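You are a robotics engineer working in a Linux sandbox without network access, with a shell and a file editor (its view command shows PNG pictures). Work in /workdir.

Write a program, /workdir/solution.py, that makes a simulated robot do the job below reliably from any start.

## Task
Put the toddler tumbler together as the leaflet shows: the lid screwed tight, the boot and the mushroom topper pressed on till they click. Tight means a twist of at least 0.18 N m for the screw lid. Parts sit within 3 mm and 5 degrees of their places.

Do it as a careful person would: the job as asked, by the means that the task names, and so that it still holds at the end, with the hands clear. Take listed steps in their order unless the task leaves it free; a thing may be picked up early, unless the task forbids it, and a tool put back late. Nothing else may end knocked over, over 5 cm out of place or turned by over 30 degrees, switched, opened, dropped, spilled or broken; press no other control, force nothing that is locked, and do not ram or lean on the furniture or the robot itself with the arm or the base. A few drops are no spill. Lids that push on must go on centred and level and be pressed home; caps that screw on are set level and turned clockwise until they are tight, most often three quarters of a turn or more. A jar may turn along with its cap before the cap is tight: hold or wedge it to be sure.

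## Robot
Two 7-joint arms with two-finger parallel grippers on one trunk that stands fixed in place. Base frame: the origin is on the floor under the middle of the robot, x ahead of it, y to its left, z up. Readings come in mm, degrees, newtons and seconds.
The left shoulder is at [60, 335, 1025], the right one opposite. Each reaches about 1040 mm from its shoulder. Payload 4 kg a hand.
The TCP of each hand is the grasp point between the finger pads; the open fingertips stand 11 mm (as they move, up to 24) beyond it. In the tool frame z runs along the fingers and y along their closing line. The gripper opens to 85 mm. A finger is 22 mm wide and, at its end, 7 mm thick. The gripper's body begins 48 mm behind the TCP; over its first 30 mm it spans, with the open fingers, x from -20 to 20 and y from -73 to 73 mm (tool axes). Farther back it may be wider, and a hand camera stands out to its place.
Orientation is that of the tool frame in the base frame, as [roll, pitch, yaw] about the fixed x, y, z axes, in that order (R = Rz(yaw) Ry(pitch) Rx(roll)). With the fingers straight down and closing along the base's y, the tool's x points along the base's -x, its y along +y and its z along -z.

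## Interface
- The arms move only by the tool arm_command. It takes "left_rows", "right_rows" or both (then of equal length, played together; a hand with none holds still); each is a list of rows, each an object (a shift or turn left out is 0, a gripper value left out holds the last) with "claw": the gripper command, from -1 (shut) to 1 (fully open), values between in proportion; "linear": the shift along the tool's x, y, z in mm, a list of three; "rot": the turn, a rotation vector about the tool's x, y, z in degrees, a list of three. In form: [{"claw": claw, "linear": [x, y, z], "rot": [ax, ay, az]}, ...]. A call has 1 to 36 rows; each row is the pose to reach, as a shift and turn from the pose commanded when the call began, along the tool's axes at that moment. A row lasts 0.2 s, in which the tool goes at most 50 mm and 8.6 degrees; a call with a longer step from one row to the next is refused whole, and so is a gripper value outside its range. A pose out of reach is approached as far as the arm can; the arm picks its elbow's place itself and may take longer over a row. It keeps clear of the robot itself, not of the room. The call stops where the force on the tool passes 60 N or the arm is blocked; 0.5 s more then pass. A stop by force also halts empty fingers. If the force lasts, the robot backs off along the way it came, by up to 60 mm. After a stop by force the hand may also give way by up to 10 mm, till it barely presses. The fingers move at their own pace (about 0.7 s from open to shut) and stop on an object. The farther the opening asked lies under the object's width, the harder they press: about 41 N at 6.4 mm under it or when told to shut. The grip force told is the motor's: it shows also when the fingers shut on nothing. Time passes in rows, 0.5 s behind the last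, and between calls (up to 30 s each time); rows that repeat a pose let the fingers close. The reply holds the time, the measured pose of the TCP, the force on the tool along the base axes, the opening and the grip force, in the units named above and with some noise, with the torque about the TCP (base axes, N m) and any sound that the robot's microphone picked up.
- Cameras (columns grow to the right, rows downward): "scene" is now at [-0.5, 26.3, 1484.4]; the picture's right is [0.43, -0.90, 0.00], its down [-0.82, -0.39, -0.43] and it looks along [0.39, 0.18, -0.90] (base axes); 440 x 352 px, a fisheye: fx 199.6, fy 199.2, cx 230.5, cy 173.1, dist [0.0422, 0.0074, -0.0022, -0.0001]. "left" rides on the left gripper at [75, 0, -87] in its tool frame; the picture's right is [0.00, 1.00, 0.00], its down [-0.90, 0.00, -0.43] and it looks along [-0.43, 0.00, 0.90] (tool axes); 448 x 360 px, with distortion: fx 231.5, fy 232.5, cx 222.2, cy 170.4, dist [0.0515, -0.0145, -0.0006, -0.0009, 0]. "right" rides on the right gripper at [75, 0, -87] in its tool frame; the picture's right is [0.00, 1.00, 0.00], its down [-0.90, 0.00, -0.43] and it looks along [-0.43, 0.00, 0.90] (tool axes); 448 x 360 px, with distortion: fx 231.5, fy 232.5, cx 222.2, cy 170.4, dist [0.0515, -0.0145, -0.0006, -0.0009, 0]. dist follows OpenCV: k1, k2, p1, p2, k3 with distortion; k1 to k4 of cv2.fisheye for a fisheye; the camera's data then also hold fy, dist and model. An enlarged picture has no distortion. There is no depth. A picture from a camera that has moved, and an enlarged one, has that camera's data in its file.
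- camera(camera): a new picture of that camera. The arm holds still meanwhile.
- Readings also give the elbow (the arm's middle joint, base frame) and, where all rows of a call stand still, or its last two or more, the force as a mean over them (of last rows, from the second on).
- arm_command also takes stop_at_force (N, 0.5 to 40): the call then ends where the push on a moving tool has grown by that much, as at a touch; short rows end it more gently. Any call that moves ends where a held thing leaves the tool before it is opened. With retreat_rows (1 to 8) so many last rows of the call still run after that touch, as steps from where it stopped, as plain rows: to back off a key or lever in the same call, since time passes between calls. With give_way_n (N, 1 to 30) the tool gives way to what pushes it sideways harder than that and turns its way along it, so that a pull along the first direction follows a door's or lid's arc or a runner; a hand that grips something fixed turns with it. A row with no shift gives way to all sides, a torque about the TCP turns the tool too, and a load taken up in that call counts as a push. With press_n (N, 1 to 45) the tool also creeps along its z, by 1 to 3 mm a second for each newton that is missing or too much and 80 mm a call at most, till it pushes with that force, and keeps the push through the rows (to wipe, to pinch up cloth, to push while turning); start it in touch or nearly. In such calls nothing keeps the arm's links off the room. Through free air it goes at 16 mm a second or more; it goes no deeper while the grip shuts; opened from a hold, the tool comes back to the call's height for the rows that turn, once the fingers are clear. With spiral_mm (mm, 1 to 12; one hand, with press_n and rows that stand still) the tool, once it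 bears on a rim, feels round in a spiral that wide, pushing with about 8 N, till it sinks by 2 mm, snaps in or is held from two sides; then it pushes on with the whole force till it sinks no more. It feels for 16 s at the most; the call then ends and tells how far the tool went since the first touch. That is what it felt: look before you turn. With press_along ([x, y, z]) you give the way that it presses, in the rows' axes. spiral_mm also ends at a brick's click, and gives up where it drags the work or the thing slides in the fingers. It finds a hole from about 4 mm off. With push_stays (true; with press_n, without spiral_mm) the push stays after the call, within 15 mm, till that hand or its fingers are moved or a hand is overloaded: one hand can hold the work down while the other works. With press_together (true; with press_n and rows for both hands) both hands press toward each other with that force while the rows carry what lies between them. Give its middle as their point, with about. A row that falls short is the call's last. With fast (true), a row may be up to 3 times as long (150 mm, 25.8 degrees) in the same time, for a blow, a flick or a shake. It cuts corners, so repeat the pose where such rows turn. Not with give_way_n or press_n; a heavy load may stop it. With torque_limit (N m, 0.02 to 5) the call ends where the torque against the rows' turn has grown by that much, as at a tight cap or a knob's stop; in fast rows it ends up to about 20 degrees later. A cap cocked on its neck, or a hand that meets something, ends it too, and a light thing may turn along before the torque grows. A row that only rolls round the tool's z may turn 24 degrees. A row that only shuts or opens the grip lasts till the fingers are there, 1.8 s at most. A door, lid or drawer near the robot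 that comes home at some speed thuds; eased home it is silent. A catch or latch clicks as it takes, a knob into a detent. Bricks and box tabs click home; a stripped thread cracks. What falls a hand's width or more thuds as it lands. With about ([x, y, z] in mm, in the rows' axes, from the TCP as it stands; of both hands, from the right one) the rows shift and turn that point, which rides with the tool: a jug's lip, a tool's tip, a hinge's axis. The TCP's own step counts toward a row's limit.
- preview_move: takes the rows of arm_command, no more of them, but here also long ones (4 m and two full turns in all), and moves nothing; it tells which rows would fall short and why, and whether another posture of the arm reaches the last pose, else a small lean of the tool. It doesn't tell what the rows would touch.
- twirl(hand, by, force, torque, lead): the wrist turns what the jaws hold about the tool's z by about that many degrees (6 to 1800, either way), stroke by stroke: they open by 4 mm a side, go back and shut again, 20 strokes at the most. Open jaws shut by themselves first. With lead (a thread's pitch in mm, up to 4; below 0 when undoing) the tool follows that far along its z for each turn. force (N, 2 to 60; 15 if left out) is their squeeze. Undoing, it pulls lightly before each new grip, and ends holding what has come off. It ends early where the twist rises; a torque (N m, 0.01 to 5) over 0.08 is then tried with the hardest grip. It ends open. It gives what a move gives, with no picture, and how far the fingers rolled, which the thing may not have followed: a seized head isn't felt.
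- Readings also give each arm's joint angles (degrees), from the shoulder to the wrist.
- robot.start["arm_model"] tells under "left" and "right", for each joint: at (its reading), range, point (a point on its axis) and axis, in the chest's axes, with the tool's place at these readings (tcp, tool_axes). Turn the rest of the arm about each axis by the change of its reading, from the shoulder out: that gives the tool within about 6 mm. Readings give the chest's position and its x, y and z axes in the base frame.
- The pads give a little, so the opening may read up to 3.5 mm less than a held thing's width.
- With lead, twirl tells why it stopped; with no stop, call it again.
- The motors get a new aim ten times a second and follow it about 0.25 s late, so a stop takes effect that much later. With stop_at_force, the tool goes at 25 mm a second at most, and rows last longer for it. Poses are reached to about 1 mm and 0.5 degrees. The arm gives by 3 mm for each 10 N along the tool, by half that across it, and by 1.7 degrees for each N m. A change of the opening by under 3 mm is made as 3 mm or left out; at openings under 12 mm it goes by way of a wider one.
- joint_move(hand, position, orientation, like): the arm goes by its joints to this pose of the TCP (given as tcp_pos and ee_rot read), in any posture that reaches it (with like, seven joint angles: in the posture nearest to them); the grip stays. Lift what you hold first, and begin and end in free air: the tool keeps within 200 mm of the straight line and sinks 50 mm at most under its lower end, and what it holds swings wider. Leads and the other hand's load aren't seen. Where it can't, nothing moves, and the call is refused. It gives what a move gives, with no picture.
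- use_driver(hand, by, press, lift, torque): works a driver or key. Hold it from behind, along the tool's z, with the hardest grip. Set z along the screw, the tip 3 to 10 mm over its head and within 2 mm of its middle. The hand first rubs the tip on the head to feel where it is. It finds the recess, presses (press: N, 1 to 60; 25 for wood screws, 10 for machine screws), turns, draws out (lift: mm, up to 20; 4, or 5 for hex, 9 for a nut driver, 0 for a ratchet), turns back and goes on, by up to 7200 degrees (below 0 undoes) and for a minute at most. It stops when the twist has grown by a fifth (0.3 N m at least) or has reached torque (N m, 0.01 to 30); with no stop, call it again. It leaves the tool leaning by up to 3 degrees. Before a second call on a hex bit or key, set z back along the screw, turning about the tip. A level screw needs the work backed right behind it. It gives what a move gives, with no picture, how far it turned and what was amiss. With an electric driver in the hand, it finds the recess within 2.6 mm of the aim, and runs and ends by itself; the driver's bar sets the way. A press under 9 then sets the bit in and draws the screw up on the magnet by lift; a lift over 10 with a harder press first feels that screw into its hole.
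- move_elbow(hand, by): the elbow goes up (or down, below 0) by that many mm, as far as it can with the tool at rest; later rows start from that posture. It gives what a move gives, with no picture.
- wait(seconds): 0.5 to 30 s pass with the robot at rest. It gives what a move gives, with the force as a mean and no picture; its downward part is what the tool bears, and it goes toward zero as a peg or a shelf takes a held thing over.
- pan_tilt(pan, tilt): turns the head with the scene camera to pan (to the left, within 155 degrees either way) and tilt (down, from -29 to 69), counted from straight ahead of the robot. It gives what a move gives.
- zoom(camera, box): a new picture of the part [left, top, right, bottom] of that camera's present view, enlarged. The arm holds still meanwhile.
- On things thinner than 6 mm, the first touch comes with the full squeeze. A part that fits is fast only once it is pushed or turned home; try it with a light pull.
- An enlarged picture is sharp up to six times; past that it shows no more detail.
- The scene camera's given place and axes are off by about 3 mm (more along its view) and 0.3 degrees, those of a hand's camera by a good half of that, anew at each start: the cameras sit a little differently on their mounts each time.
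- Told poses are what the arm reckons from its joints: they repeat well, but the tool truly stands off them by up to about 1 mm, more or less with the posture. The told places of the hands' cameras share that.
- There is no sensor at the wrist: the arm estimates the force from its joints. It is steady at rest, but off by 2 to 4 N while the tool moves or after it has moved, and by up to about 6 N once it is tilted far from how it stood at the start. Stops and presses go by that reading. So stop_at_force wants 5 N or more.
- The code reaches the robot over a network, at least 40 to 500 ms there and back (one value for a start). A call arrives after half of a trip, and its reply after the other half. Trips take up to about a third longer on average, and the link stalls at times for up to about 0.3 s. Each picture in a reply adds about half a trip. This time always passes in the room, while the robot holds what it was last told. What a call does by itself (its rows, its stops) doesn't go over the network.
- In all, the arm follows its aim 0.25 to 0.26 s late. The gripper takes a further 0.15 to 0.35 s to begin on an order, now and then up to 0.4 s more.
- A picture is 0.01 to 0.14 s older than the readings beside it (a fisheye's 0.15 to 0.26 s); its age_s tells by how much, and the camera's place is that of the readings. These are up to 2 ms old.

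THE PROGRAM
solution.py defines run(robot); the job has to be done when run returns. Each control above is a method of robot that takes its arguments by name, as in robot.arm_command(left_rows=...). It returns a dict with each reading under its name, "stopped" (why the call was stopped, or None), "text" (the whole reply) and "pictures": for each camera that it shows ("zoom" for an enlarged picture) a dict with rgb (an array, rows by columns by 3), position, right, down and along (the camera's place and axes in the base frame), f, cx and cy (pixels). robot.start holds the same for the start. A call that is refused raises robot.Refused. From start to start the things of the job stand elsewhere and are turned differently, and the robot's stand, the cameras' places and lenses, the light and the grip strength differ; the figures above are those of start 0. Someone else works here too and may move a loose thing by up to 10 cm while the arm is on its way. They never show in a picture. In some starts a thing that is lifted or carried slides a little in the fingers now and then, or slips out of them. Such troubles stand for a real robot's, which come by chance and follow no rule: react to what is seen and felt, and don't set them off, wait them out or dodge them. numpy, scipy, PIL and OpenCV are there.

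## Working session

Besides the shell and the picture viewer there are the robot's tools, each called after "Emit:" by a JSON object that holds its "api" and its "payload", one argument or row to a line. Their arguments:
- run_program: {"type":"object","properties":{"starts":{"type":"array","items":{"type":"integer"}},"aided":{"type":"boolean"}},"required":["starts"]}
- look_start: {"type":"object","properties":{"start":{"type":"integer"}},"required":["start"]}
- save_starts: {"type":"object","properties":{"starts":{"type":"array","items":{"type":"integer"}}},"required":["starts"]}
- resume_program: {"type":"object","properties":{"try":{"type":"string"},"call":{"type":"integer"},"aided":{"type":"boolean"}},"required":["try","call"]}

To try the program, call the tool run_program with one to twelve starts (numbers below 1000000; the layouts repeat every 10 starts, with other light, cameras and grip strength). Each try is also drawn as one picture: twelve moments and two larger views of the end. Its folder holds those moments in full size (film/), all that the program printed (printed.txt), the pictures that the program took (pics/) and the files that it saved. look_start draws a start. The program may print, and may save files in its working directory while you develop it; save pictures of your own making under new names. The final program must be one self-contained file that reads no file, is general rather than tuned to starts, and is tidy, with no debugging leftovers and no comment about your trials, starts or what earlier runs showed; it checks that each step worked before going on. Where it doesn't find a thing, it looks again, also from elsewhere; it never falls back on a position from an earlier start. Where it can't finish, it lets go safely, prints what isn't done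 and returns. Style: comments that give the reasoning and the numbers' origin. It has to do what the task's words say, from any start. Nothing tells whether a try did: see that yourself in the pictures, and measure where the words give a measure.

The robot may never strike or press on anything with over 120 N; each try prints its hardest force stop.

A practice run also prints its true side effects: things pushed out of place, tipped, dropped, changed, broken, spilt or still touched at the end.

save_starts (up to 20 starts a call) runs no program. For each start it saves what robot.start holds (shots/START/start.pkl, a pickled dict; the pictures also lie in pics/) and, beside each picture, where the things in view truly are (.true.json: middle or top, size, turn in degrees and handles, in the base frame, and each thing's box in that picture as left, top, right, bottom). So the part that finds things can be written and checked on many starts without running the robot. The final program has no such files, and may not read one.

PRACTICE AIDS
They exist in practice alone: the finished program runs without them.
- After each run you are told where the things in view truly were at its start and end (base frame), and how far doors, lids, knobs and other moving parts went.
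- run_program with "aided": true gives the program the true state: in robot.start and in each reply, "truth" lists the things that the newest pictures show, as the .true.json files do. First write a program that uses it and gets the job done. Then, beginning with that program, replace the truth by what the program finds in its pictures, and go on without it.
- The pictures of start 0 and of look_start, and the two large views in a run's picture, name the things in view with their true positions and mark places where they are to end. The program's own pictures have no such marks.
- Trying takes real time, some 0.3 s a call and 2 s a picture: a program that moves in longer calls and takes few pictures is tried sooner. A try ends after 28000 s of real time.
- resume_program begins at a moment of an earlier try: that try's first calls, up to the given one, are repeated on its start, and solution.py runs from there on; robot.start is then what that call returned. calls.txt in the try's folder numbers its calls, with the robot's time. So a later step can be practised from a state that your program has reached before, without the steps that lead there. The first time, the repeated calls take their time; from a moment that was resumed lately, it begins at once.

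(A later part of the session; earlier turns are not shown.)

```bash
cd /workdir && cat src/f_*.py
```

```text
# ---------------------------------------------------------------------- finding and fetching

Grip = namedtuple("Grip", "cost width past frame")
Plan = namedtuple("Plan", "hand width run opening posture")
BACK = 75.0  # the hand starts this far back along its fingers, where its camera sees the part
SPARE = 18.0  # and opens this much wider than the part; half as much where it is crowded


def pinch(cost, width, past, frame):
    """A grip from a frame's +z side, along its y; the fingertips reach past its origin."""
    return Grip(cost, width, past, frame @ DOWN @ shift(z=past - fingertip(width)))


def round_grips(width, past, *choices):
    """Grips across a round part: height, the hand's tilt from the part's axis, and cost.

    With a negative tilt the hand's camera rides underneath, and sees more of the seat. The large
    tilts are for a part that has fallen over.
    """
    return [pinch(cost, width, past, shift(z=height) @ turn(Y, tilt)) for height, tilt, cost in choices]


def small_grips(width, past, height):
    return round_grips(width, past, *[(height, tilt, (abs(tilt + 15) / 45) ** 1.5)
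                                      for tilt in (-20, 0, -40, 20, 40, *range(60, 141, 10),
                                                   *range(-60, -141, -10))])


def ring_grips():
    """Across a handle: at its root, where the pads just fit, or else where it hangs down."""
    grips = []
    for side, flip in product((0, 180), (0, 180)):
        for tilt in (-120, -90, -70, -55, -40, -25, -10, 10, 25, 40, 55, 70, 90, 120):
            # Flipped, the camera looks away from the ring.
            frame = turn(Z, side) @ shift(x=43.5) @ turn(X, tilt) @ turn(Z, flip)
            grips.append(pinch((abs(abs(tilt) - 30) / 35) ** 2 + flip / 150, 8.2, 10, frame))
        for tilt in (-90, -70, -50, 50, 70, 90):
            frame = turn(Z, side) @ shift(64, 0, -22) @ turn(Y, -10) @ turn(Z, 90 + flip)
            grips.append(pinch(2.0, 8.2, 10, frame @ turn(Y, tilt)))
    return grips


GRIPS = {
    "boot": small_grips(65, 8, 18),
    # The palm has to clear the mouth, so the steeper grips sit higher.
    "tumbler": round_grips(58, 14, (80, 65, 0), (80, -65, 0.2), (75, 80, 0.5), (100, 50, 0.5),
                           (100, -50, 0.5), (100, 30, 1), (100, -30, 1), (100, 0, 1), (75, 95, 2),
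                           (70, 115, 3), (70, -115, 3)),
    "ring": ring_grips(),
    "lid": small_grips(57, 7, 12),
    "straw": round_grips(8, 10, *[(170, tilt, (abs(tilt + 25) / 60) ** 2)
                                  for tilt in (-90, -75, -60, -45, -30, -15, 0, 20, 45, 75, 90)]),
    "topper": small_grips(29, 8, 14),
}
# Silicone parts are squeezed by only so much: a full grip would squash them out of shape.
SQUEEZE = {"boot": 8.0, "topper": 6.0}
# Tilts at which a part can be let go on the table. A hand turns a small part by some 110 degrees
# at a time, so one that has fallen on its head is first laid on its side.
SET_DOWN = {"boot": (0, 20, 40, 90), "tumbler": (0, 90), "ring": (66.8,), "lid": (0, 20, 40, 90),
            "straw": (90,), "topper": (0, 15, 65, 70, 75)}
FIXTURES = ("leaflet", "stand", "holder")


def surround(points, margin):
    return corners(points.min(0) - margin, points.max(0) + margin)


def crowding(room):
    return (max(22 - room, 0) / 12) ** 2


class Handler(Rig):
    """Finds things on the table, picks them up and puts them down."""

    def __init__(self, robot):
        super().__init__(robot)
        self.seated = []  # the parts that make up the cup so far
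        self.perched = set()  # parts that rest askew on the cup
        self.fumbles = 0  # goes at fitting the part that is held

    def bodies(self, but=()):
        """All the things as they are taken to be, for a fit to tell what hides what."""
        return ([Body(SHAPES[name], T) for name, T in self.things.items() if name not in but]
                + [Body(SHAPES[load.name], load.pose, None, hand)
                   for hand, load in self.loads.items() if load.name not in but])

    def find(self, views, name, guesses, doubt, carrier=None, least=0.5):
        """The best pose of a thing that is fitted from each of some guesses, if it shows."""
        bodies = [Body(SHAPES[name], T, doubt, carrier) for T in guesses]
        for body in bodies:
            fit(views, [body] + self.bodies([name]))
        best = max(bodies, key=lambda body: body.support(least))
        return best.pose if best.shows(least) else None

    def shift_cup(self, by):
        for name in self.seated + list(self.perched):
            self.things[name] = shift(*by[:2]) @ self.things[name]

    def find_cup(self, view, known):
        """Follow the half-built cup if it has been moved, and its handles if it was turned."""
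        cup = search(view, "cup", known, self.edges)
        if cup is not None and norm((cup - self.things["boot"])[:2, 3]) > 10:
            self.shift_cup((cup - self.things["boot"])[:3, 3])
            if "ring" in self.seated:
                turns = [self.things["ring"] @ turn(Z, yaw) for yaw in range(0, 180, 10)]
                ring = self.find([view], "ring", turns, (0, 0, 0, 0, 0, 6), least=0.3)
                self.things["ring"] = turns[0] if ring is None else ring

    def take_stock(self, view, names):
        """Update the named things from a view. One that doesn't show keeps its last place."""
        cup = self.seated + list(self.perched) if len(self.seated) > 1 or self.perched else []
        known = {load.name: self.tool[hand] @ load.pose for hand, load in self.loads.items()}
        known.update({name: T for name, T in self.things.items() if name not in (*names, *cup)})
        if "tumbler" in self.seated and "boot" in names:
            self.find_cup(view, known)
        known.update({name: self.things[name] for name in cup})
        # Plain things come first, as they cover up what might pass for the faint, white lid.
        for name in FIXTURES + ("tumbler", "boot", "ring", "topper", "straw", "lid"):
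            if name in names and name not in known:
                T = None
                if name == "straw" and "holder" in self.things:
                    T = self.find([view], name, [self.things["holder"] @ shift(z=STRAW_IN_HOLDER)],
                                  (1, 1, 0, 1, 1, 0), least=0.4)
                if T is None:
                    T = search(view, name, known, self.edges)
                if T is not None:
                    known[name] = self.things[name] = T

    def survey(self, wanted):
        """Look over the table from the head, and with a hand for what is hidden from there."""
        view = self.view("scene", *[corners((470, y - 230, TABLE), (1050, y + 230, TABLE))
                                    for y in (410, 0, -410)])
        if self.room.pop("unseen", None):
            self.edges = table_edges(view)
        self.take_stock(view, FIXTURES + PARTS)
        for x, y in product((600, 800), (0, 260, -260, 460, -460)):
            missing = [name for name in wanted if name not in self.things and not self.holding(name)]
            if not missing:
                break
            options = [(0, hand, [tool]) for hand in HANDS if hand not in self.loads
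                       for _, tool in self.viewpoints(hand, (x, y, TABLE), (340,), (55, 70))]
            try:
                hand, _ = self.go(options, "look over the table")
            except Setback:
                continue
            self.take_stock(self.view(hand, shift(x, y, TABLE)[:3, 3] + circle(170, 0)), missing)
            self.park(hand)

    def holding(self, name):
        return next((hand for hand, load in self.loads.items() if load.name == name), None)

    def on_table(self, name):
        return apply(self.things[name], SHAPES[name].points)[:, 2].min() < TABLE + 3

    def look_closely(self, hand, name):
        """Measure a loose part with a hand's camera; tells whether it lay about as thought."""
        old, shape = self.things[name], SHAPES[name]
        view = self.view(hand, surround(apply(old, shape.points), 25))
        if self.on_table(name):
            others = {other: T for other, T in self.things.items() if other != name}
            new = search(view, name, others, self.edges)
        else:
            new = self.find([view], name, [old], (4, 4, 0.5, 0.7, 0.7, 0))
        if new is None:
            del self.things[name]
            self.perched.discard(name)
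            raise Setback(f"the {name} is no longer where it was")
        by = (apply(new, shape.middle) - apply(old, shape.middle)) * (1, 1, 0)
        same = norm(by) < 15 and norm(rotvec(inv(old) @ new)) < 12
        if same and name not in self.perched:
            # That much is the head camera's error, and the neighbours share it.
            self.offset["scene"] += by @ camera_pose(self.lens["scene"])[:3, :3]
            for other in self.things:
                if other not in self.seated or len(self.seated) == 1:
                    self.things[other] = shift(*by) @ self.things[other]
        self.things[name] = new
        return same

    def picks(self, name, grip, lift):
        """The free ways to take a part with a grip: cost, [start, grip, lifted] and opening."""
        T, shape = self.things[name], SHAPES[name]
        if name == "ring":
            spins = [0]
        elif abs(T[2, 2]) > 0.95:
            spins = range(0, 360, 20)
        else:  # about the axis of a lying part: the closing line level, or slanted for more reach
            spins = [heading(T[2]) + side + slant for side in (0, 180) for slant in (0, -12, 12, -24, 24)]
        for spin in spins:
            tool = T @ turn(Z, spin) @ grip.frame
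            for spare in (SPARE, SPARE / 2) if tool[2, 2] < -0.2 else ():
                # Open or shut, the fingertips stay 1.5 mm over the table.
                balls = np.vstack([hand_balls(grip.width + spare), hand_balls(grip.width)[:24]])
                lowest = (apply(tool, balls[:, :3])[:, 2] - balls[:, 3]).min()
                short = max(TABLE + 1.5 - lowest, 0) / -tool[2, 2]
                at = tool @ shift(z=-short)
                run = [at @ shift(z=-BACK), at, shift(z=lift) @ at]
                clear = distance(shape.solids, apply(inv(T) @ at, balls[:-24, :3])) - balls[:-24, 3]
                if short > grip.past - 1.5 or clear.min() < 1:
                    continue
                room = self.run_room(run, balls[:-24], (name, "table"))
                if room > 2.5:
                    yield (crowding(room) + short / 5 + (angle(at[:3, 2], -Z) / 60) ** 4
                           + abs(at[2, 1]) * (name != "ring") + (spare < SPARE)), run, grip.width + spare
                    break

    def placings(self, name, held, width, goals, rise):
        """The free ways to set a load down: cost, hand and [above, down, backed off]."""
        wide, options = hand_balls(width + SPARE), []
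        for cost, goal in goals:
            tool = goal @ inv(held)
            run = [shift(z=rise) @ tool, tool, tool @ shift(z=-BACK)]
            if self.hand_room(run[1:], wide, self.things).min() > 1:
                room = self.run_room(run, wide, (name, "table"))
                # A hand that leans over to the other's side leaves that no place to look from.
                options += [(cost + crowding(room) + 4 * max(side * tool[1, 2] + 0.15, 0), hand, run)
                            for hand, side in zip(HANDS, (1, -1)) if room > 2]
        return options

    def plan(self, name, goals, rise):
        """The hand, run, opening and posture that best suit both the picking and a goal."""
        skin = apply(self.things[name], SHAPES[name].skin)
        lift = next((z for z in (45, 75, 110) if self.room_at(skin + z * Z, skip=[name]).min() > 22), 200)
        least, best = np.inf, None

        def postures(hand, options):
            return [(cost + extra, first, last, rest) for cost, *rest in options if cost < least
                    for ways in [self.ways(hand, rest[0])] if ways for first, last, extra in zip(*ways)]

        for grip in sorted(GRIPS[name], key=lambda grip: grip.cost):
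            picks = list(self.picks(name, grip, lift)) if grip.cost < least else []
            held = inv(turn(Z, 0 if name == "ring" else 90) @ grip.frame)
            placings = self.placings(name, held, grip.width, goals, rise) if picks else []
            for hand in HANDS:
                starts = placings and hand not in self.loads and postures(hand, picks)
                ends = starts and postures(hand, [(c, run) for c, h, run in placings if h == hand])
                if ends:
                    (costs, firsts, lasts, rest), (more, arrivals, _, _) = zip(*starts), zip(*ends)
                    # The less the joints turn with the load, the shorter and lower its way.
                    total = (np.add.outer(costs, more) + cdist(lasts, arrivals) / 150).min(1)
                    total += grip.cost + norm(firsts - self.joints[hand], axis=1) / 500
                    total += self.whim(1) + self.whim(len(total))
                    i = total.argmin()
                    if total[i] < least:
                        least, best = total[i], Plan(hand, grip.width, *rest[i], firsts[i])
        return best

    def fetch(self, name, goals, rise):
        """Pick a part up in a way that lets it go to one of the goals; False if there is none."""
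        for _ in range(3):
            plan = self.plan(name, goals, rise)
            if plan is None:
                return False
            self.park(OTHER[plan.hand])
            self.grip(plan.hand, plan.opening)
            if not self.travel(plan.hand, plan.run[0], plan.posture):
                raise Setback(f"no free way to the {name}")
            grip = inv(self.things[name]) @ plan.run[1]
            if self.look_closely(plan.hand, name):
                self.take(name, plan, self.things[name] @ grip)
                return True
        raise Setback(f"the {name} keeps moving")

    def last_look(self, hand, name, tool):
        """Make sure that a part is still there, just before the fingers go round it."""
        view = self.view(hand, apply(tool, corners((-35, -45, -10), (35, 45, 30))))
        if self.find([view], name, [self.things[name]], (1.5, 1.5, 1, 1, 1, 1), least=0.4) is None:
            raise Setback(f"the {name} was moved at the last moment")

    def take(self, name, plan, tool):
        hand, width, lift = plan.hand, plan.width, (plan.run[2] - plan.run[1])[2, 3]
        with self.visit(hand, plan.opening):
            if not self.move(hand, tool @ shift(z=-35), 5, stop_at_force=9):
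                self.last_look(hand, name, tool)
                self.move(hand, tool, 4, stop_at_force=9)
            if norm((self.tool[hand] - tool)[:3, 3]) > 4:
                raise Setback(f"the fingers met something on their way to the {name}")
            squeeze = SQUEEZE.get(name, 0)
            self.grip(hand, width - squeeze if squeeze else 0)
            # The pads give by up to 3.5 mm, and a rod that lies askew reads wider.
            if not (self.gripping[hand] and -4.7 - squeeze < self.opening[hand] - width < 5):
                raise Setback(f"the fingers didn't close on the {name}")
            held = inv(self.tool[hand]) @ self.things.pop(name)
            if name != "ring":
                # The fingers centre a round part; its x is taken along their closing line.
                held = shift(y=-held[1, 3]) @ held @ turn(Z, heading(held[1]))
            self.loads[hand], self.fumbles = Load(name, held, self.opening[hand]), 0
            self.perched.discard(name)
            self.move(hand, shift(z=lift) @ self.tool[hand], 12)

    def carry(self, hand, goals, rise):
        """Bring a load over the best of its goals; gives the run down and back off."""
        name, held, opening = self.loads[hand]
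        options = self.placings(name, held, opening + SQUEEZE.get(name, 0), goals, rise)
        return self.go([o for o in options if o[1] == hand], f"bring the {name} to its place")[1]

    def lower(self, hand, tool):
        """Go down to a tool pose and 3 mm on, or till something bears; tells the height left."""
        end = shift(z=-3) @ tool
        while (self.tool[hand] - end)[2, 3] > 1.5:
            # In short stretches, each from the measured pose, so that no drift adds up. The
            # force is off by up to 4 N in motion, and the stop comes 0.25 s late.
            left = max((self.tool[hand] - end)[2, 3] - 45, 0)
            if self.move(hand, shift(z=left) @ end, 2, stop_at_force=7) or not left:
                break
        return (self.tool[hand] - tool)[2, 3]

    def withdraw(self, hand, load):
        """Open the fingers from a load, and take them back."""
        self.grip(hand, load.opening + SQUEEZE.get(load.name, 0) + SPARE)
        self.move(hand, self.tool[hand] @ shift(z=-BACK), 15)
        self.booked[hand] = []

    def release(self, hand):
        load = self.loads.pop(hand)
        self.things[load.name] = self.tool[hand] @ load.pose
        self.withdraw(hand, load)

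    def site_cost(self, name, places):
        """How badly places on the table suit a part: for reach, and for room all round."""
        near, far = np.sort([norm(places[:, :2] - arm.shoulder[:2], axis=1)
                             for arm in self.arms.values()], axis=0)
        # An upright hand over the topper reaches 670 mm from its shoulder. Both work at the boot.
        size = SHAPES[name].radius
        faults = [(near - 630) / 25, (far - 700) / 40 * (name == "boot"),
                  (self.edges[0] + 55 + size - places[:, 0]) / 25]
        for other, T in self.things.items():
            if other != name:
                tall = other in ("straw", "stand", "leaflet", "boot")
                gap = distance(SHAPES[other].solids, apply(inv(T), places + 20 * Z)) - size
                faults.append((95 - gap) / 30 if tall else (35 - gap) / 12)
        return (np.maximum(faults, 0) ** 2).sum(0)

    def clear_spots(self, name):
        """Goals for putting a part down on the table, the more upright the better."""
        places = np.array(list(product(range(520, 721, 15), range(-450, 451, 15), [TABLE])))
        costs = (self.site_cost(name, places) + norm(places[:, :2] - (590, 0), axis=1) / 300
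                 + self.whim(len(places)))
        place, shape = shift(*places[costs.argmin(), :2]), SHAPES[name]
        return [(tilt / 20, place @ turn(Z, yaw) @ shape.on_table(rest @ shift(*-shape.middle)))
                for tilt in SET_DOWN[name] for yaw in range(0, 360, 20)
                for rest in [turn(X, tilt), turn(X, -tilt)][:1 + (tilt > 0)]]

    def put_down(self, hand):
        self.lower(hand, self.carry(hand, self.clear_spots(self.loads[hand].name), 40)[1])
        self.release(hand)

    def relocate(self, name):
        """Move a part to a clear spot or, if it is hemmed in, the nearest loose part instead."""
        def gap(other):
            return norm(self.things[other][:3, 3] - self.things[name][:3, 3])

        if not self.holding(name):
            near = sorted((other for other in PARTS if other in self.things and self.on_table(other)
                           and other not in self.seated + [name] and gap(other) < 180), key=gap)
            if not any(self.fetch(part, self.clear_spots(part), 40) for part in [name] + near):
                raise Setback(f"neither hand can get at the {name}")
        self.put_down(next(iter(self.loads)))
```

```bash
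cd /workdir && cat src/g_*.py; cat dev_hooks.py; cat fake.py; cat fk.sh build.sh ed.py
```

```text
# ----------------------------------------------------------------------------------- the job

GAP = 12.0  # a part is lined up this far over the mouth of its mate
APPROACH = 30.0  # and arrives this much higher still
IN_HAND = (2.5, 0.7, 2.5, 1.5, 4, 1.5)  # a load shifts along the pads and turns between them
TIGHT = 0.36  # twice the twist asked for, as the wrist's estimate is off by 0.1 N m or so


class Job(Handler):
    def __init__(self, robot):
        super().__init__(robot)
        self.done = []
        self.watcher = None  # the hand whose camera is trained on the cup

    def seat(self, name):
        """Where a part rests when it has just been put on, before it is pressed or screwed."""
        base = self.things["boot"][:2, 3]
        return shift(*base, TABLE + SEAT[name] + LID_LOOSE * (name == "lid"))

    def mouth(self, name):
        mate, height = MATE[name]
        return apply(self.things[mate], height * Z)

    def rise(self, name):
        return self.mouth(name)[2] + GAP + APPROACH - self.seat(name)[2, 3]

    def seats(self, name):
        """Goals for a part on the cup. The ring's handles must leave a way to hold the tumbler."""
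        goals = [(0, self.seat(name) @ turn(Z, yaw)) for yaw in range(0, 360, 20)]
        if name != "ring":
            return goals
        holders = self.holders()
        costs = [self.cheapest(self.holds(holders, T, (0,))) for _, T in goals[:9]]
        return [(cost - min(costs), T) for cost, (_, T) in zip(2 * costs, goals) if cost < np.inf]

    # Lining a part up.

    def watch(self, hand, point, across, bodies):
        """Train a hand's camera on a point, to see some bodies there and along a direction."""
        options, balls = [], self.arm_balls(OTHER[hand])
        balls = balls[0][balls[1] > 0], balls[1][balls[1] > 0]
        for eye, tool in self.viewpoints(hand, point, (200, 270), (15, 30, 45)):
            sight = Sight(eye, 2 * norm(eye[:3, 3] - point), (100, 80), (200, 160), self.tool, balls)
            shown = [len(outline(sight, body, bodies)[0]) for body in bodies if body.doubt]
            cost = 3 * (unit(eye[:2, 2]) @ across) ** 2 + norm(eye[:3, 3] - point) / 200 - eye[2, 2]
            options.append((cost, shown, tool))
        most = np.max([shown for _, shown, _ in options], axis=0) + 1 if options else 1
        self.go([(cost + 3 * (1 - min(shown / most)), hand, [tool]) for cost, shown, tool in options],
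                "look at the cup")
        self.watcher = hand

    def measure(self, hand, good):
        """Fit a load and its mate in pictures from both hands, till their offset is sure."""
        name, held = self.loads[hand]
        mate, mouth, other = MATE[name][0], self.mouth(name), OTHER[hand]
        points = np.vstack([apply(self.tool[hand] @ held, SHAPES[name].skin),
                            apply(self.things[mate], SHAPES[mate].skin)])
        foot = (self.tool[hand] @ held)[2, 3]
        region = surround(points[(points[:, 2] > mouth[2] - 45) & (points[:, 2] < foot + 55)], 10)
        views = [self.view(hand, region, doubt=0.5)]
        if self.watcher == other:
            views.append(self.view(other, region, doubt=1.5))
        while True:
            lean = 1.0 * (mate == "straw")
            load = Body(SHAPES[name], held, IN_HAND, hand)
            seat = Body(SHAPES[mate], self.things[mate], (3, 3, 0.5, lean, lean, 0))
            bodies = [load, seat] + self.bodies([name, mate])
            fit(views, bodies)
            offset = load.errors(views[0], mouth) - seat.errors(views[0], mouth)
            directions, doubts, _ = np.linalg.svd(offset[:2])
            if len(views) == 3 or len(views) > 1 and doubts[0] < good:
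                break
            self.watch(other, (mouth + (self.tool[hand] @ held)[:3, 3]) / 2, directions[:, 0], bodies)
            views.append(self.view(other, region, doubt=1.5))
        if not load.shows():
            raise Setback(f"the {name} has shifted in the fingers")
        if not seat.shows():
            raise Setback(f"the {mate} isn't where it was")
        self.loads[hand] = Load(name, load.pose)
        if mate != "straw":
            self.shift_cup((seat.pose - self.things[mate])[:3, 3])
        self.things[mate] = seat.pose

    def upright(self, hand, height):
        """The tool pose that holds a load upright, on its mate's axis, at a height."""
        name, held = self.loads[hand]
        now = self.tool[hand] @ held
        return shift(*self.mouth(name)[:2], height) @ swing(now[:3, 2], Z) @ pose(now[:3, :3]) @ inv(held)

    def line_up(self, hand):
        name = self.loads[hand].name
        for round_ in range(5):
            self.measure(hand, 0.5 if round_ else 1.2)
            tool = self.upright(hand, self.mouth(name)[2] + GAP)
            held = self.loads[hand].pose
            miss = inv(self.tool[hand] @ held) @ tool @ held
            self.settle(hand, tool)
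            if norm(miss[:2, 3]) < 1.0 and abs(miss[2, 3]) < 3 and norm(rotvec(miss)) < 2:
                return
        raise Setback(f"the {name} won't line up")

    def inspect(self, name, T):
        """Measure a part that should be about at pose T on the cup, from where the hands are."""
        points = apply(T, SHAPES[name].skin)
        body = Body(SHAPES[name], T, (2, 2, 2, 2, 2, 4 * (name == "ring")))
        fit([self.view(hand, surround(points[points[:, 2] > points[:, 2].max() - 90], 12), doubt=0.7)
             for hand in HANDS], [body] + self.bodies([name]))
        return body.pose if body.shows() else None

    def sits(self, name, T):
        miss = inv(self.seat(name)) @ T
        return norm(miss[:2, 3]) < 5 and -2.5 - LID_LOOSE < miss[2, 3] < 4.5 and angle(T[:3, 2], Z) < 6

    def insert(self, name):
        hand = self.holding(name)
        self.park(OTHER[hand])
        self.watcher = None
        self.carry(hand, self.seats(name), self.rise(name))
        self.clicked = False
        for _ in range(3):
            self.line_up(hand)
            above = self.tool[hand]
            if self.lower(hand, self.upright(hand, self.seat(name)[2, 3])) < 4:
                break
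            self.move(hand, above, 8)
        else:
            raise Setback(f"the {name} doesn't go on")
        self.release(hand)
        T = self.inspect(name, self.things[name])
        if T is None:
            del self.things[name]
            raise Setback(f"the {name} didn't stay on")
        self.things[name] = T
        if not self.sits(name, T):
            self.perched.add(name)
            raise Setback(f"the {name} sits askew")
        self.seated.append(name)

    # Making it fast.

    def overhead(self, hands, height, opening, turns=(0,)):
        """Runs for an upright hand that comes down the cup's axis, and turns there."""
        balls, options = hand_balls(opening), []
        for yaw in range(0, 360, 15):
            tool = shift(*self.things["boot"][:2, 3], height) @ turn(Z, yaw) @ DOWN
            run = [shift(z=45) @ tool] + [tool @ turn(Z, by) for by in turns]
            for hand in hands:
                room = self.run_room(run, balls, self.seated, OTHER[hand])
                if room > 0:
                    options.append((crowding(room), hand, run))
        return options

    def recentre(self, hand, name):
        """Measure a seated part with one hand's camera; gives how far it is from where it was."""
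        points = apply(self.things[name], SHAPES[name].skin)
        view = self.view(hand, surround(points[points[:, 2] > points[:, 2].max() - 80], 15))
        body = Body(SHAPES[name], self.things[name], (3, 3, 0.3, 0, 0, 0))
        fit([view], [body] + self.bodies([name]))
        if not body.shows():
            raise Setback(f"the {name} isn't where it was")
        self.shift_cup((body.pose - self.things[name])[:3, 3])

    def press(self, name):
        """Press a part home with the fingertips, straight down, till it clicks."""
        if self.clicked:
            return
        # The tips stand on the tumbler's rim (radius 20 to 24), or shut on the topper's crown.
        opening, top = (37.0, 136.0) if name == "tumbler" else (0.0, 27.0)
        height = TABLE + SEAT[name] + top + fingertip(opening)
        for hand in HANDS:
            self.park(hand)
        hand, run = self.go(self.overhead(HANDS, height, opening), f"press the {name}")
        self.recentre(hand, name)
        tool = pose(run[1][:3, :3], (*apply(self.things[name], top * Z)[:2], height))
        with self.visit(hand, opening):
            self.settle(hand, shift(z=8) @ tool)
            self.lower(hand, tool)
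            for force in (20, 30, 38, 45):
                self.rows(hand, [{}] * 8, press_n=force)
                if self.clicked:
                    return
        raise Setback(f"the {name} didn't click")

    def holders(self):
        """What it costs each hand to hold the tumbler, for the other one has to reach the lid."""
        tool = shift(*self.things["boot"][:2, 3], TABLE + SEAT["lid"] + 30) @ DOWN
        return {hand: self.cheapest([(0, OTHER[hand], [shift(z=55) @ tool @ turn(Z, yaw)])
                                     for yaw in (-90, 0, 90)]) for hand in HANDS}

    def holds(self, holders, ring, skews=(-15, 0, 15)):
        """Runs for a hand that takes the tumbler from the side, between the ring's handles."""
        things, self.things = self.things, {**self.things, "ring": ring}
        options, balls = [], hand_balls(70)
        for side, skew, (height, dip) in product((90, -90), skews, ((50, 15), (65, 8), (80, 5), (80, 12))):
            frame = shift(*ring[:2, 3], TABLE + height) @ turn(Z, heading(ring[:, 0]) + side + skew)
            tool = pinch(0, 58, 12, frame @ turn(Y, 90 - dip)).frame
            run = [tool @ shift(z=-BACK), tool]
            room = self.run_room(run, balls, ("tumbler", "boot", "lid"))
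            # Its camera has to stay under the hand that turns the lid.
            crown = apply(tool, (80, 0, -94))[2] - TABLE
            if room > 3:
                options += [(cost + crowding(room) + max(crown - 140, 0) / 25, hand, run)
                            for hand, cost in holders.items()]
        self.things = things
        return options

    def screw(self):
        """One hand holds the tumbler while the other turns the lid, in strokes, till it is tight."""
        for hand in HANDS:
            self.park(hand)
        holder, run = self.go(self.holds(self.holders(), self.things["ring"]), "hold the tumbler")
        grip = inv(self.seat("tumbler")) @ run[1]
        self.recentre(holder, "tumbler")
        with self.visit(holder, 70):
            if self.move(holder, self.seat("tumbler") @ grip, 4, stop_at_force=9):
                raise Setback("the holding hand met something")
            self.grip(holder, 0)
            if abs(self.opening[holder] - 58) > 4:
                raise Setback("the tumbler isn't held")
            self.booked[holder] = []
            stroke, tool = 90, pinch(0, 57, 7, self.things["lid"] @ shift(z=12)).frame
            hand, run = self.go(self.overhead([OTHER[holder]], tool[2, 3] - LID_LOOSE / 2, 68, (0, stroke)),
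                                "turn the lid")
            self.recentre(hand, "lid")
            with self.visit(hand, 68):
                self.turn_lid(hand, pose(run[1][:3, :3], (*self.things["lid"][:2, 3], tool[2, 3])), stroke)

    def turn_lid(self, hand, tool, stroke):
        tight = 0
        for _ in range(16):
            self.move(hand, tool, 10, 22)
            self.settle(hand, tool)
            # Asked 3 to 4 mm under the lid's width, the pads slip at a twist that does no harm.
            self.grip(hand, 53 if tight else 54)
            begin, by = self.tool[hand], 25 if tight else stroke
            self.move(hand, begin @ shift(z=PITCH * by / 360) @ turn(Z, by), 10, 10, torque_limit=0.7)
            down = shift(z=-PITCH * rotvec(inv(begin) @ self.tool[hand])[2] / 360 * (not tight))
            # What the wrist feels less once the fingers are open is the twist, free of its bias.
            twist = self.twist[hand]
            self.grip(hand, 68)
            twist -= self.twist[hand]
            if tight and twist > TIGHT:
                self.things["lid"] = self.seat("lid") @ shift(z=-LID_LOOSE)
                return
            tight = twist > TIGHT / 2
            tool, self.things["lid"] = down @ tool, down @ self.things["lid"]
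        raise Setback("the lid doesn't get tight")

    # The whole.

    def install(self, name):
        if name in ("boot", "tumbler") and (
                self.holding("boot") or self.site_cost("boot", self.things["boot"][None, :3, 3])[0] > 1.5):
            self.relocate("boot")
        if name == "boot":
            self.seated.append(name)
            return
        if not self.holding(name) and not self.fetch(name, self.seats(name), self.rise(name)):
            self.relocate(name)
            raise Setback(f"the {name} had to be laid down afresh")
        self.insert(name)

    def step(self, name):
        if name not in self.seated:
            wanted = (FIXTURES + PARTS) if name == "boot" else (name, "boot")
            self.survey(wanted)
            for part in (name, "boot"):
                if part not in self.things and not self.holding(part):
                    raise Setback(f"the {part} can't be found")
            self.install(name)
        if name == "lid":
            self.screw()
        elif name in ("tumbler", "topper"):
            self.press(name)
        self.done.append(name)

    def prepare(self):
        for hand in HANDS:
            self.park(hand)
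        self.call("pan_tilt", pan=0, tilt=48)
        self.lens["scene"] = self.call("camera", camera="scene")["pictures"]["scene"]
        for hand in HANDS:
            self.calibrate(hand)

    def run(self):
        self.prepare()
        self.work()

    def work(self):
        while len(self.done) < len(PARTS) and self.setbacks < 4:
            try:
                for hand in HANDS:
                    if hand not in self.loads:
                        self.park(hand)
                self.step(PARTS[len(self.done)])
                self.setbacks = 0
            except Setback as setback:
                self.setbacks += 1
                print("Setback:", setback)
        for hand in HANDS:
            self.park(hand)
        print("done:", self.done)


def run(robot):
    Job(robot).run()


# ============================================================ development hooks (not shipped)
import time as _t, traceback as _tb, builtins as _bi, pickle as _pk, os as _os
np.set_printoptions(precision=2, suppress=True, linewidth=200)
_LOG = open('log.txt', 'w', buffering=1)
def log(*a): _LOG.write(' '.join(map(str, a)) + '\n')
def print(*a): log('PRINT', *a); _bi.print(*a)
_NAMES = {"silicone boot": "boot", "toddler tumbler": "tumbler", "handle ring": "ring", "screw lid": "lid",
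         "drinking straw": "straw", "mushroom topper": "topper", "straw holder": "holder", "wooden stand": "stand", "leaflet": "leaflet"}
_S = {'n': 0, 'time': 0, 'truth': {}, 'pic': 0, 'depth': 0, 'fits': None, 'job': None}
def _mid(name, T): return apply(T, (0, 0, -34) if name == 'ring' else SHAPES[name].middle)
def _tr(name):
    t = _S['truth'].get(name)
    return '' if not t else f"TRUE {t['centre']} tilt {t['tilt']} yaw {t['yaw']}"
_call = Rig.call
def call(self, control, **a):
    _S['job'] = self
    orig = getattr(self.robot, control)
    class R:
        Refused = self.robot.Refused
    box = {}
    def wrapped(**kw):
        box['r'] = orig(**kw); return box['r']
    robot, self.robot = self.robot, R
    setattr(R, control, staticmethod(wrapped))
    try:
        return _call(self, control, **a)
    finally:
        self.robot = robot
        r = box.get('r') or {}
        _S['n'] += bool(r)
        if not r: log('      REFUSED', control, {k: np.round(v).tolist() if k in ('position', 'orientation', 'like') else str(v)[:100] for k, v in a.items()})
        for t in r.get('truth') or []:
            n = _NAMES.get(t['name'])
            if n:
                o = _S['truth'].get(n)
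                if o and norm(np.subtract(o['centre'], t['centre'])) > 6 and n not in [l.name for l in self.loads.values()] and n not in self.seated:
                    log('      !! moved', n, o['centre'], '->', t['centre'], t['tilt'])
                _S['truth'][n] = t
        for hh, l in self.loads.items():
            t = next((t for t in r.get('truth') or [] if _NAMES.get(t['name']) == l.name), None)
            if t:
                now = apply(inv(self.tool[hh]), t['centre']); key, old = _S.get('inhand', (None, None))
                if key == (hh, l.name) and norm(now - old) > 2.2: log('      !! slid', l.name, now - old, 'tilt', t['tilt'], 'at', t['centre'])
                _S['inhand'] = (hh, l.name), now
        if not self.loads: _S.pop('inhand', None)
        if 'left_tcp_pos' in r:
            _S['time'] = r['time_s']
            h = a.get('hand') or ('left' if 'left_rows' in a else 'right')
            ex = [x for x in r['text'].split('\n') if x.startswith(('heard', 'left the', 'went'))]
            opts = {k: v for k, v in a.items() if k not in ('left_rows', 'right_rows', 'hand', 'position', 'orientation', 'like')}
            rows = a.get(h + '_rows')
            what = '' if rows is None else f"claw{(rows[0]['claw']+1)*42.5:.0f}" if 'claw' in rows[0] else f"x{len(rows)}"
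            if 'like' in a: what = f"dev{np.abs(np.subtract(r[h + '_joint angles'], a['like'])).max():.0f}"
            log(f"      #{_S['n']} {r['time_s']} {control[:5]} {h[0]} {what} {opts or ''} p{r[h+'_tcp_pos']} F{r[h+'_contact_force']} T{r[h+'_ft_torque'][2]}/{r[OTHER[h]+'_ft_torque'][2]} op{r[h+'_opening']}/{r[h+'_grip_force']}", (r['stopped'] or '')[:110], *ex)
Rig.call = call
_fit = fit
def fit(views, bodies):
    start = [b.pose for b in bodies]
    _fit(views, bodies)
    _S['fits'] = (views, bodies, start)
def _draw(tag):
    views, bodies, start = _S['fits']
    ims = []
    for view in views:
        im = view.rgb.copy()
        for b in bodies:
            if b.doubt is None: continue
            pts, n, c = outline(view, b, bodies)
            if len(pts) < 4: continue
            uv = view.project(apply(b.place(view), pts)); miss, sc = find_edges(view, uv, n, c, 0, 2.5)
            for p, m, s in zip(uv, miss, sc):
                cv2.circle(im, tuple(p.round().astype(int).tolist()), 1, (0, 255, 0) if s > .15 and abs(m) < 1.5 else (255, 0, 255), -1)
        ims.append(cv2.resize(im, (448, 360)))
    _S['pic'] += 1
    cv2.imwrite(f"v{_S['pic']:03d}_{tag}.jpg", np.hstack(ims)[:, :, ::-1])
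    with open(f"v{_S['pic']:03d}_{tag}.pkl", 'wb') as f:
        nm = {id(s): n for n, s in SHAPES.items()}
        _pk.dump(([(v.rgb, v.camera, v.f, v.centre, v.frames, v.balls, v.doubt) for v in views],
                  [(nm.get(id(b.shape)), p, b.doubt, b.carrier) for b, p in zip(bodies, start)], dict(_S['truth'])), f)
    if tag == 'measure':
        at = apply(bodies[0].place(views[0]), np.zeros(3)); o = bodies[0].errors(views[0], at) - bodies[1].errors(views[0], at)
        log('    doubts', np.linalg.svd(o[:2])[1], len(views))
    for b, p in zip(bodies, start):
        if b.doubt is not None:
            n = nm.get(id(b.shape)); P = b.place(views[0])
            if n in _NAMES.values():
                log(f"    v{_S['pic']} {n} mid {_mid(n, P)} tilt {angle(P[:3,2], Z):.1f} moved {apply(b.pose, b.shape.middle) - apply(p, b.shape.middle)} rot {rotvec(b.pose @ inv(p))} seen {np.array(b.seen).round(2).tolist()}", _tr(n))
def _wrap(cls, name, after=None):
    f = getattr(cls, name, None)
    if f is None: return
    def g(self, *a, **k):
        t0 = _t.process_time(); _S['fits'] = None
        log(' ' * _S['depth'] + f">{name}", *[x for x in a if isinstance(x, (str, int, float))], f"t={_S['time']} #{_S['n']}")
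        if name in ('step', 'insert', 'screw', 'press', 'straighten'):
            d = {k: v for k, v in self.__dict__.items() if k not in ('robot', 'arms', 'room', 'loads', 'lens')}
            d['lens'] = {c: {**p, 'rgb': np.broadcast_to(np.uint8(0), p['rgb'].shape).shape} for c, p in self.lens.items()}
            _pk.dump((d, {h: tuple(l) for h, l in self.loads.items()}, 'unseen' in self.room, _S['start'], _S['n']), open(f"state_{_S['n']}.pkl", 'wb'))
        _S['depth'] += 1; r = None
        try:
            r = f(self, *a, **k); return r
        finally:
            _S['depth'] -= 1
            if after: after(self, r, *a)
            if _t.process_time() - t0 > 3: log(' ' * _S['depth'] + f"<{name} cpu {_t.process_time() - t0:.1f}")
    setattr(cls, name, g)
def _pic(tag): return lambda self, r, *a: _S['fits'] and _draw(tag)
def _after_survey(self, r, *a):
    log('   ', ' | '.join(f"{n} {_mid(n, T).round().astype(int).tolist()}" + (f" e{(_mid(n, T) - _S['truth'][n]['centre']).round().astype(int).tolist()}" if n in _S['truth'] and n != 'leaflet' else '') for n, T in self.things.items()), np.round(self.edges))
def _after_plan(self, r, name, *a):
    if r:
        G = inv(self.things[name]) @ r[2][1]
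        log('    plan', r[0], 'tool z', r[2][1][:3, 2], 'in part: z', G[:3, 2], 'x', G[:3, 0], 'at', G[:3, 3], 'lift', (r[2][2] - r[2][1])[2, 3].round(), 'open', r[3], 'q', r[4].round())
    else: log('    NO PLAN')
for _n in ('step', 'fetch', 'take', 'carry', 'insert', 'press', 'screw', 'relocate', 'put_down', 'release', 'lower', 'watch', 'straighten', 'recover'): _wrap(Job, _n)
for _n in ('measure', 'inspect', 'recentre', 'last_look'): _wrap(Job, _n, _pic(_n))
def _after_look(self, r, hand, name):
    if _S['fits']:
        views, bodies, start = _S['fits']
        if name in self.things:
            b = Body(SHAPES[name], self.things[name], (1,) * 6); b.seen = [(0, 0)]
            _S['fits'] = views, [b] + bodies[1:], [b.pose] + start[1:]
        _draw('look')
_wrap(Job, 'look_closely', _after_look)
_wrap(Job, 'survey', _after_survey); _wrap(Job, 'plan', _after_plan)
_run = run
def run(robot):
    t0 = _t.time()
    try:
        if 'RESUME' in globals():
            d, loads, unseen, start, _S['n'] = _pk.load(open('/workdir/' + RESUME, 'rb'))
            job = Job.__new__(Job); World.__init__(job, start); _S['start'] = start
            job.__dict__.update(globals().get('DEFAULTS', {})); job.__dict__.update(d); job.robot = robot
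            for p in job.lens.values(): p['rgb'] = np.zeros(p['rgb'], np.uint8)
            job.loads = {h: Load(*l) for h, l in loads.items()}
            if not unseen: job.room.pop('unseen')
            globals().get('GO', Job.work)(job)
        else:
            _S['start'] = {k: robot.start[k] for k in ('arm_model', 'chest axes', 'chest position')}
            _run(robot)
    except Exception: log(_tb.format_exc()); _bi.print('CRASH', _tb.format_exc()[-400:])
    log('END', ' | '.join(f"{n} {_S['truth'][n]['centre']} {_S['truth'][n]['tilt']}" for n in PARTS if n in _S['truth']))
    log('real', round(_t.time() - t0), 'cpu', round(_t.process_time()), 'sim', _S['time'], 'calls', _S['n'])
"""kinematic stand-in: true poses, no pictures"""
from devlib import *
import time, traceback
S=load(('a_base','b_shapes','c_vision','d_plan','e_rig','f_handle','g_job'))
class Robot:
    class Refused(Exception): pass
    def __init__(s,start): s.start=start
class Fake(S.Job):
    def __init__(s,start,things,verbose=False):
        super().__init__(Robot(start)); s.true=things; s.notes=[]; s.legs=0; s.verbose=verbose; s.minroom=99
        for h in S.HANDS: s.tool[h]=s.arms[h].forward(s.joints[h])[2][0]
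    def call(s,control,**a):
        if control=='joint_move':
            h=a['hand']; s.joints[h]=np.array(a['like']); s.legs+=1
            s.tool[h]=S.pose(S.Rotation.from_euler('xyz',a['orientation'],degrees=True).as_matrix(),a['position'])
        if control=='arm_command':
            h='left' if 'left_rows' in a else 'right'; T0=s.tool[h]
            for r in a[h+'_rows']:
                if 'claw' in r:
                    w=(r['claw']+1)*42.5
                    s.opening[h]=max(w,s.opening[h]-S.SPARE if w<1 and s.opening[h]!=70 else 0,58 if w<1 and s.opening[h]==70 else 0); s.gripping[h]=True
                if 'linear' in r:
                    T=T0@S.shift(*r['linear'])@S.turn(r['rot'],1); q,m=s.arms[h].follow(s.joints[h],T,4); s.joints[h]=q[0]; s.tool[h]=T
                    if m[0]>3 or s.arms[h].margin(q)[0]<1: s.notes.append(f'LIMIT {m[0]:.0f} {s.arms[h].margin(q)[0]:.0f}')
            if 'press_n' in a: s.clicked=True
        return {'stopped':None,'pictures':{'scene':None}}
    def calibrate(s,h): pass
    def survey(s,w):
        s.room.pop("unseen",None)
        if not s.things: s.things=dict(s.true)
    def look_closely(s,h,n): return True
    def recentre(s,h,n): pass
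    def last_look(s,*a): pass
    def inspect(s,n,T): return s.seat(n)@S.turn(S.Z,S.heading(T[:,0]))
    def turn_lid(s,h,tool,stroke): s.things['lid']=s.seat('lid')@S.shift(z=-6)
    def straighten(s): pass
    def measure(s,hand,good):
        if s.watcher is None:
            name,held=s.loads[hand]; mate=S.MATE[name][0]
            b=[S.Body(S.SHAPES[name],held,(1,),hand),S.Body(S.SHAPES[mate],s.things[mate],(1,))]+s.bodies([name,mate])
            s.watch(S.OTHER[hand],(s.mouth(name)+(s.tool[hand]@held)[:3,3])/2,S.unit((s.tool[hand]@S.shift(0,1))[:2,3]-s.tool[hand][:2,3])@[[0,1],[-1,0]],b)
    def plan(s,name,goals,rise):
        t=time.time(); r=super().plan(name,goals,rise)
        if r:
            G=S.inv(s.things[name])@r[2][1]
            room=s.run_room(r[2],S.hand_balls(r[3]),(name,'table'))
            s.notes.append(f"{name[:4]} {r[0][0]} {S.angle(G[:3,2],-S.Z)*(1 if G[2,0]>0 else -1):.0f}"+(f" x{G[0,3]:.0f}" if name=='ring' else '')+f" r{room:.0f} o{r[3]-r[1]:.0f} {time.time()-t:.0f}s")
        else: s.notes.append(name+' NOPLAN')
        return r
def tru(d,F):
    T=truth(S,d); out={}
    for n,P in F.items():   # true places, rests as found
        out[n]=P.copy()
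    bias=(F['boot']-T['boot'])[:2,3]
    return {n:S.shift(*-bias)@P for n,P in out.items()}
if __name__=='__main__':
    F=pickle.load(open('data/found.pkl','rb'))
    for st in map(int,sys.argv[1:]):
        d=data(st); j=Fake(d['start'],tru(d,F[st])); j.edges=(491,-630,480 if st%10==4 else 570); t=time.time()
        try: j.run()
        except Exception: print(' '.join(traceback.format_exc().split('\n')[-5:]))
        print(st,' | '.join(j.notes),'legs',j.legs,'cup',j.things['boot'][:2,3].round(),round(time.time()-t),flush=True)
#!/bin/bash
cd /workdir; python3 fake.py 0 1 2 3 4 > /tmp/f1.txt 2>&1 & python3 fake.py 5 6 7 8 9 > /tmp/f2.txt 2>&1; wait; cat /tmp/f1.txt /tmp/f2.txt | grep -v "^done" | uniq | cut -c1-260
#!/bin/bash
# ./build.sh -> dev build; ./build.sh final -> clean build; extra files are appended to a dev build
cd /workdir
cat src/[a-z]_*.py > solution.py
if [ "$1" != final ]; then cat dev_hooks.py "$@" >> solution.py; fi
python3 -m py_compile solution.py && wc -l solution.py
def sub(p, old, new):
    s=open(p).read(); assert s.count(old)==1, (p, s.count(old), old[:70]); open(p,'w').write(s.replace(old,new))
def between(p, a, b, new):
    s=open(p).read(); i=s.index(a); j=s.index(b,i) if b else len(s); open(p,'w').write(s[:i]+new+s[j:])
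A,B,C,D,E,F,G=['/workdir/src/'+n+'.py' for n in ('a_base','b_shapes','c_vision','d_plan','e_rig','f_handle','g_job')]
H='/workdir/dev_hooks.py'
```

```bash
cd /workdir && cat e10.py; cat summ.py lg.sh; ls runs | tail -30; cat devlib.py
```

```text
RESUME='runs/021_start0/'+[f for f in sorted(_os.listdir('/workdir/runs/021_start0'), key=lambda f:(len(f),f)) if f.startswith('state_')][-1]
def GO(j):
    j.read(j.robot.start); j.loads={}; hand='left'
    j.grip(hand,40)
    T=j.tool[hand]; T=shift(z=891+fingertip(40)-T[2,3])@T
    j.lower(hand, T)
    for f in (20,30,38,45): j.rows(hand,[{}]*8,press_n=f)
    j.move(hand, shift(z=20)@j.tool[hand]);j.move(hand, shift(z=80)@j.tool[hand])
import sys,re,glob
for d in sys.argv[1:]:
  for d in sorted(glob.glob(f'/workdir/runs/{d}_*')):
    L=open(d+'/log.txt').read().split('\n'); out=[]; tw=[]; prev=None; low=[]
    for l in L:
        if '!!' in l or 'PRINT' in l and 'done:' not in l or 'REFUSED' in l or 'Error' in l: out.append(l.strip()[:120])
        if 'heard' in l: out.append('['+l.split()[0]+' '+(re.findall(r"press_n': (\d+)",l) or [''])[0]+l.split('heard')[1][:25]+']')
        if 'stopped' in l and 'force on the tool cha' not in l and 'torque' not in l: out.append(l.split()[0]+' '+l[l.index('stopped'):][:100])
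        m=re.search(r'dev(\d+)',l)
        if m and int(m.group(1))>15: out.append(l.split()[0]+' '+m.group(0))
        m=re.search(r' T(-?[\d.]+)/(-?[\d.]+) ',l)
        if m:
            t=float(m.group(1))
            if prev is not None: tw.append(round(prev-t,2))
            prev=t if 'torque_limit' in l else None
        m=re.search(r'v(\d+) (\w+) mid.*seen (\[.*?\]\])',l)
        if m:
            s=eval(m.group(3)); n=sum(a for a,b in s)
            if n and (sum(a*b for a,b in s)/n<0.62 or n<45): low.append(f'v{m.group(1)}{m.group(2)[:4]}:{n:.0f}/{sum(a*b for a,b in s)/n:.2f}')
    print(d.split('/')[-1],L[-2] if len(L)>1 else '','twist',len(tw),tw[-4:],'low',*low); print('   ',' ; '.join(out))
#!/bin/bash
# lg.sh RUN FROM TO [grep -v pattern]: log lines between two call numbers
awk -v a="$2" -v b="$3" '{ if ($1 ~ /^#[0-9]+$/) n=substr($1,2)+0; if (n>=a && n<=b) print }' /workdir/runs/$1/log.txt | grep -v "leaflet${4:+\\|$4}" | sed "s/{'stop_at_force': \([0-9]*\)}/saf\1/; s/the commanded pose is now the measured//; s/stopped in row \([0-9]*\) ([a-z]* hand):/STOP\1/; s/^ *//; s/, /,/g; s/  */ /g" | cut -c1-${W:-170}
012_start5
014_start0
015_start1
015_start13
015_start14
015_start18
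015_start2
015_start3
015_start4
015_start5
015_start6
015_start7
015_start8
015_start9
016_start5
017_start5
018_start5
019_start5
020_start5
021_start0
021_start1
021_start2
021_start3
021_start4
021_start6
021_start7
021_start8
021_start9
022_start0
023_start0
import pickle,glob,numpy as np,cv2,types,sys
def load(files=('a_base','b_shapes','c_vision','d_plan')):
    S=types.ModuleType('S'); import os
    for f in files:
        p=f'/workdir/src/{f}.py'
        if os.path.exists(p): exec(compile(open(p).read(),p,'exec'),S.__dict__)
    return S
NAMES = {"silicone boot": "boot", "toddler tumbler": "tumbler", "handle ring": "ring", "screw lid": "lid",
         "drinking straw": "straw", "mushroom topper": "topper", "straw holder": "holder", "wooden stand": "stand", "leaflet": "leaflet"}
def true_pose(S,t):
    n = NAMES[t["name"]]; c = np.array(t["centre"], float)
    if n == "ring": return S.shift(*c) @ S.turn(S.Z, t["yaw"]) @ S.turn(S.X, t["tilt"]) @ S.shift(z=34)
    if n == "tumbler" and t["tilt"] > 45: return S.shift(*c) @ S.turn(S.Z, t["yaw"]) @ S.turn(S.Y, 90) @ S.shift(z=-68)
    if n == "leaflet": return S.shift(c[0], c[1], 740) @ S.turn(S.Z, t["yaw"] + 90) @ S.shift(x=-96)
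    return S.shift(c[0], c[1], c[2] - t["size"][2] / 2) @ S.turn(S.Z, t["yaw"])
STARTS=[0,1,2,3,4,5,6,7,8,9,13,14,18]
def data(s): return pickle.load(open(f'/workdir/data/{s}.pkl','rb'))
def truth(S,d): return {NAMES[n]:true_pose(S,t) for n,t in d['truth'].items() if n in NAMES}
def mont(ims,cols,path):
    H=max(i.shape[0] for i in ims); W=max(i.shape[1] for i in ims)
    M=np.zeros((H*((len(ims)+cols-1)//cols),W*cols,3),np.uint8)
    for k,i in enumerate(ims):
        r,c=divmod(k,cols); M[r*H:r*H+i.shape[0],c*W:c*W+i.shape[1]]=i if i.ndim==3 else i[...,None]
    cv2.imwrite(path,M[:,:,::-1])
np.set_printoptions(precision=2,suppress=True,linewidth=170)
import json
def pic(path):
    d=json.load(open(path+'.json')); d['rgb']=cv2.imread(path+'.png')[:,:,::-1].copy(); return d
def mkview(S,pics,balls=None,doubt=0.0):
    rgb,f,c=S.mosaic(pics)
    return S.View(rgb,S.camera_pose(pics[0]),f,c,{},balls or (np.zeros((0,3)),np.zeros(0)),doubt)
```

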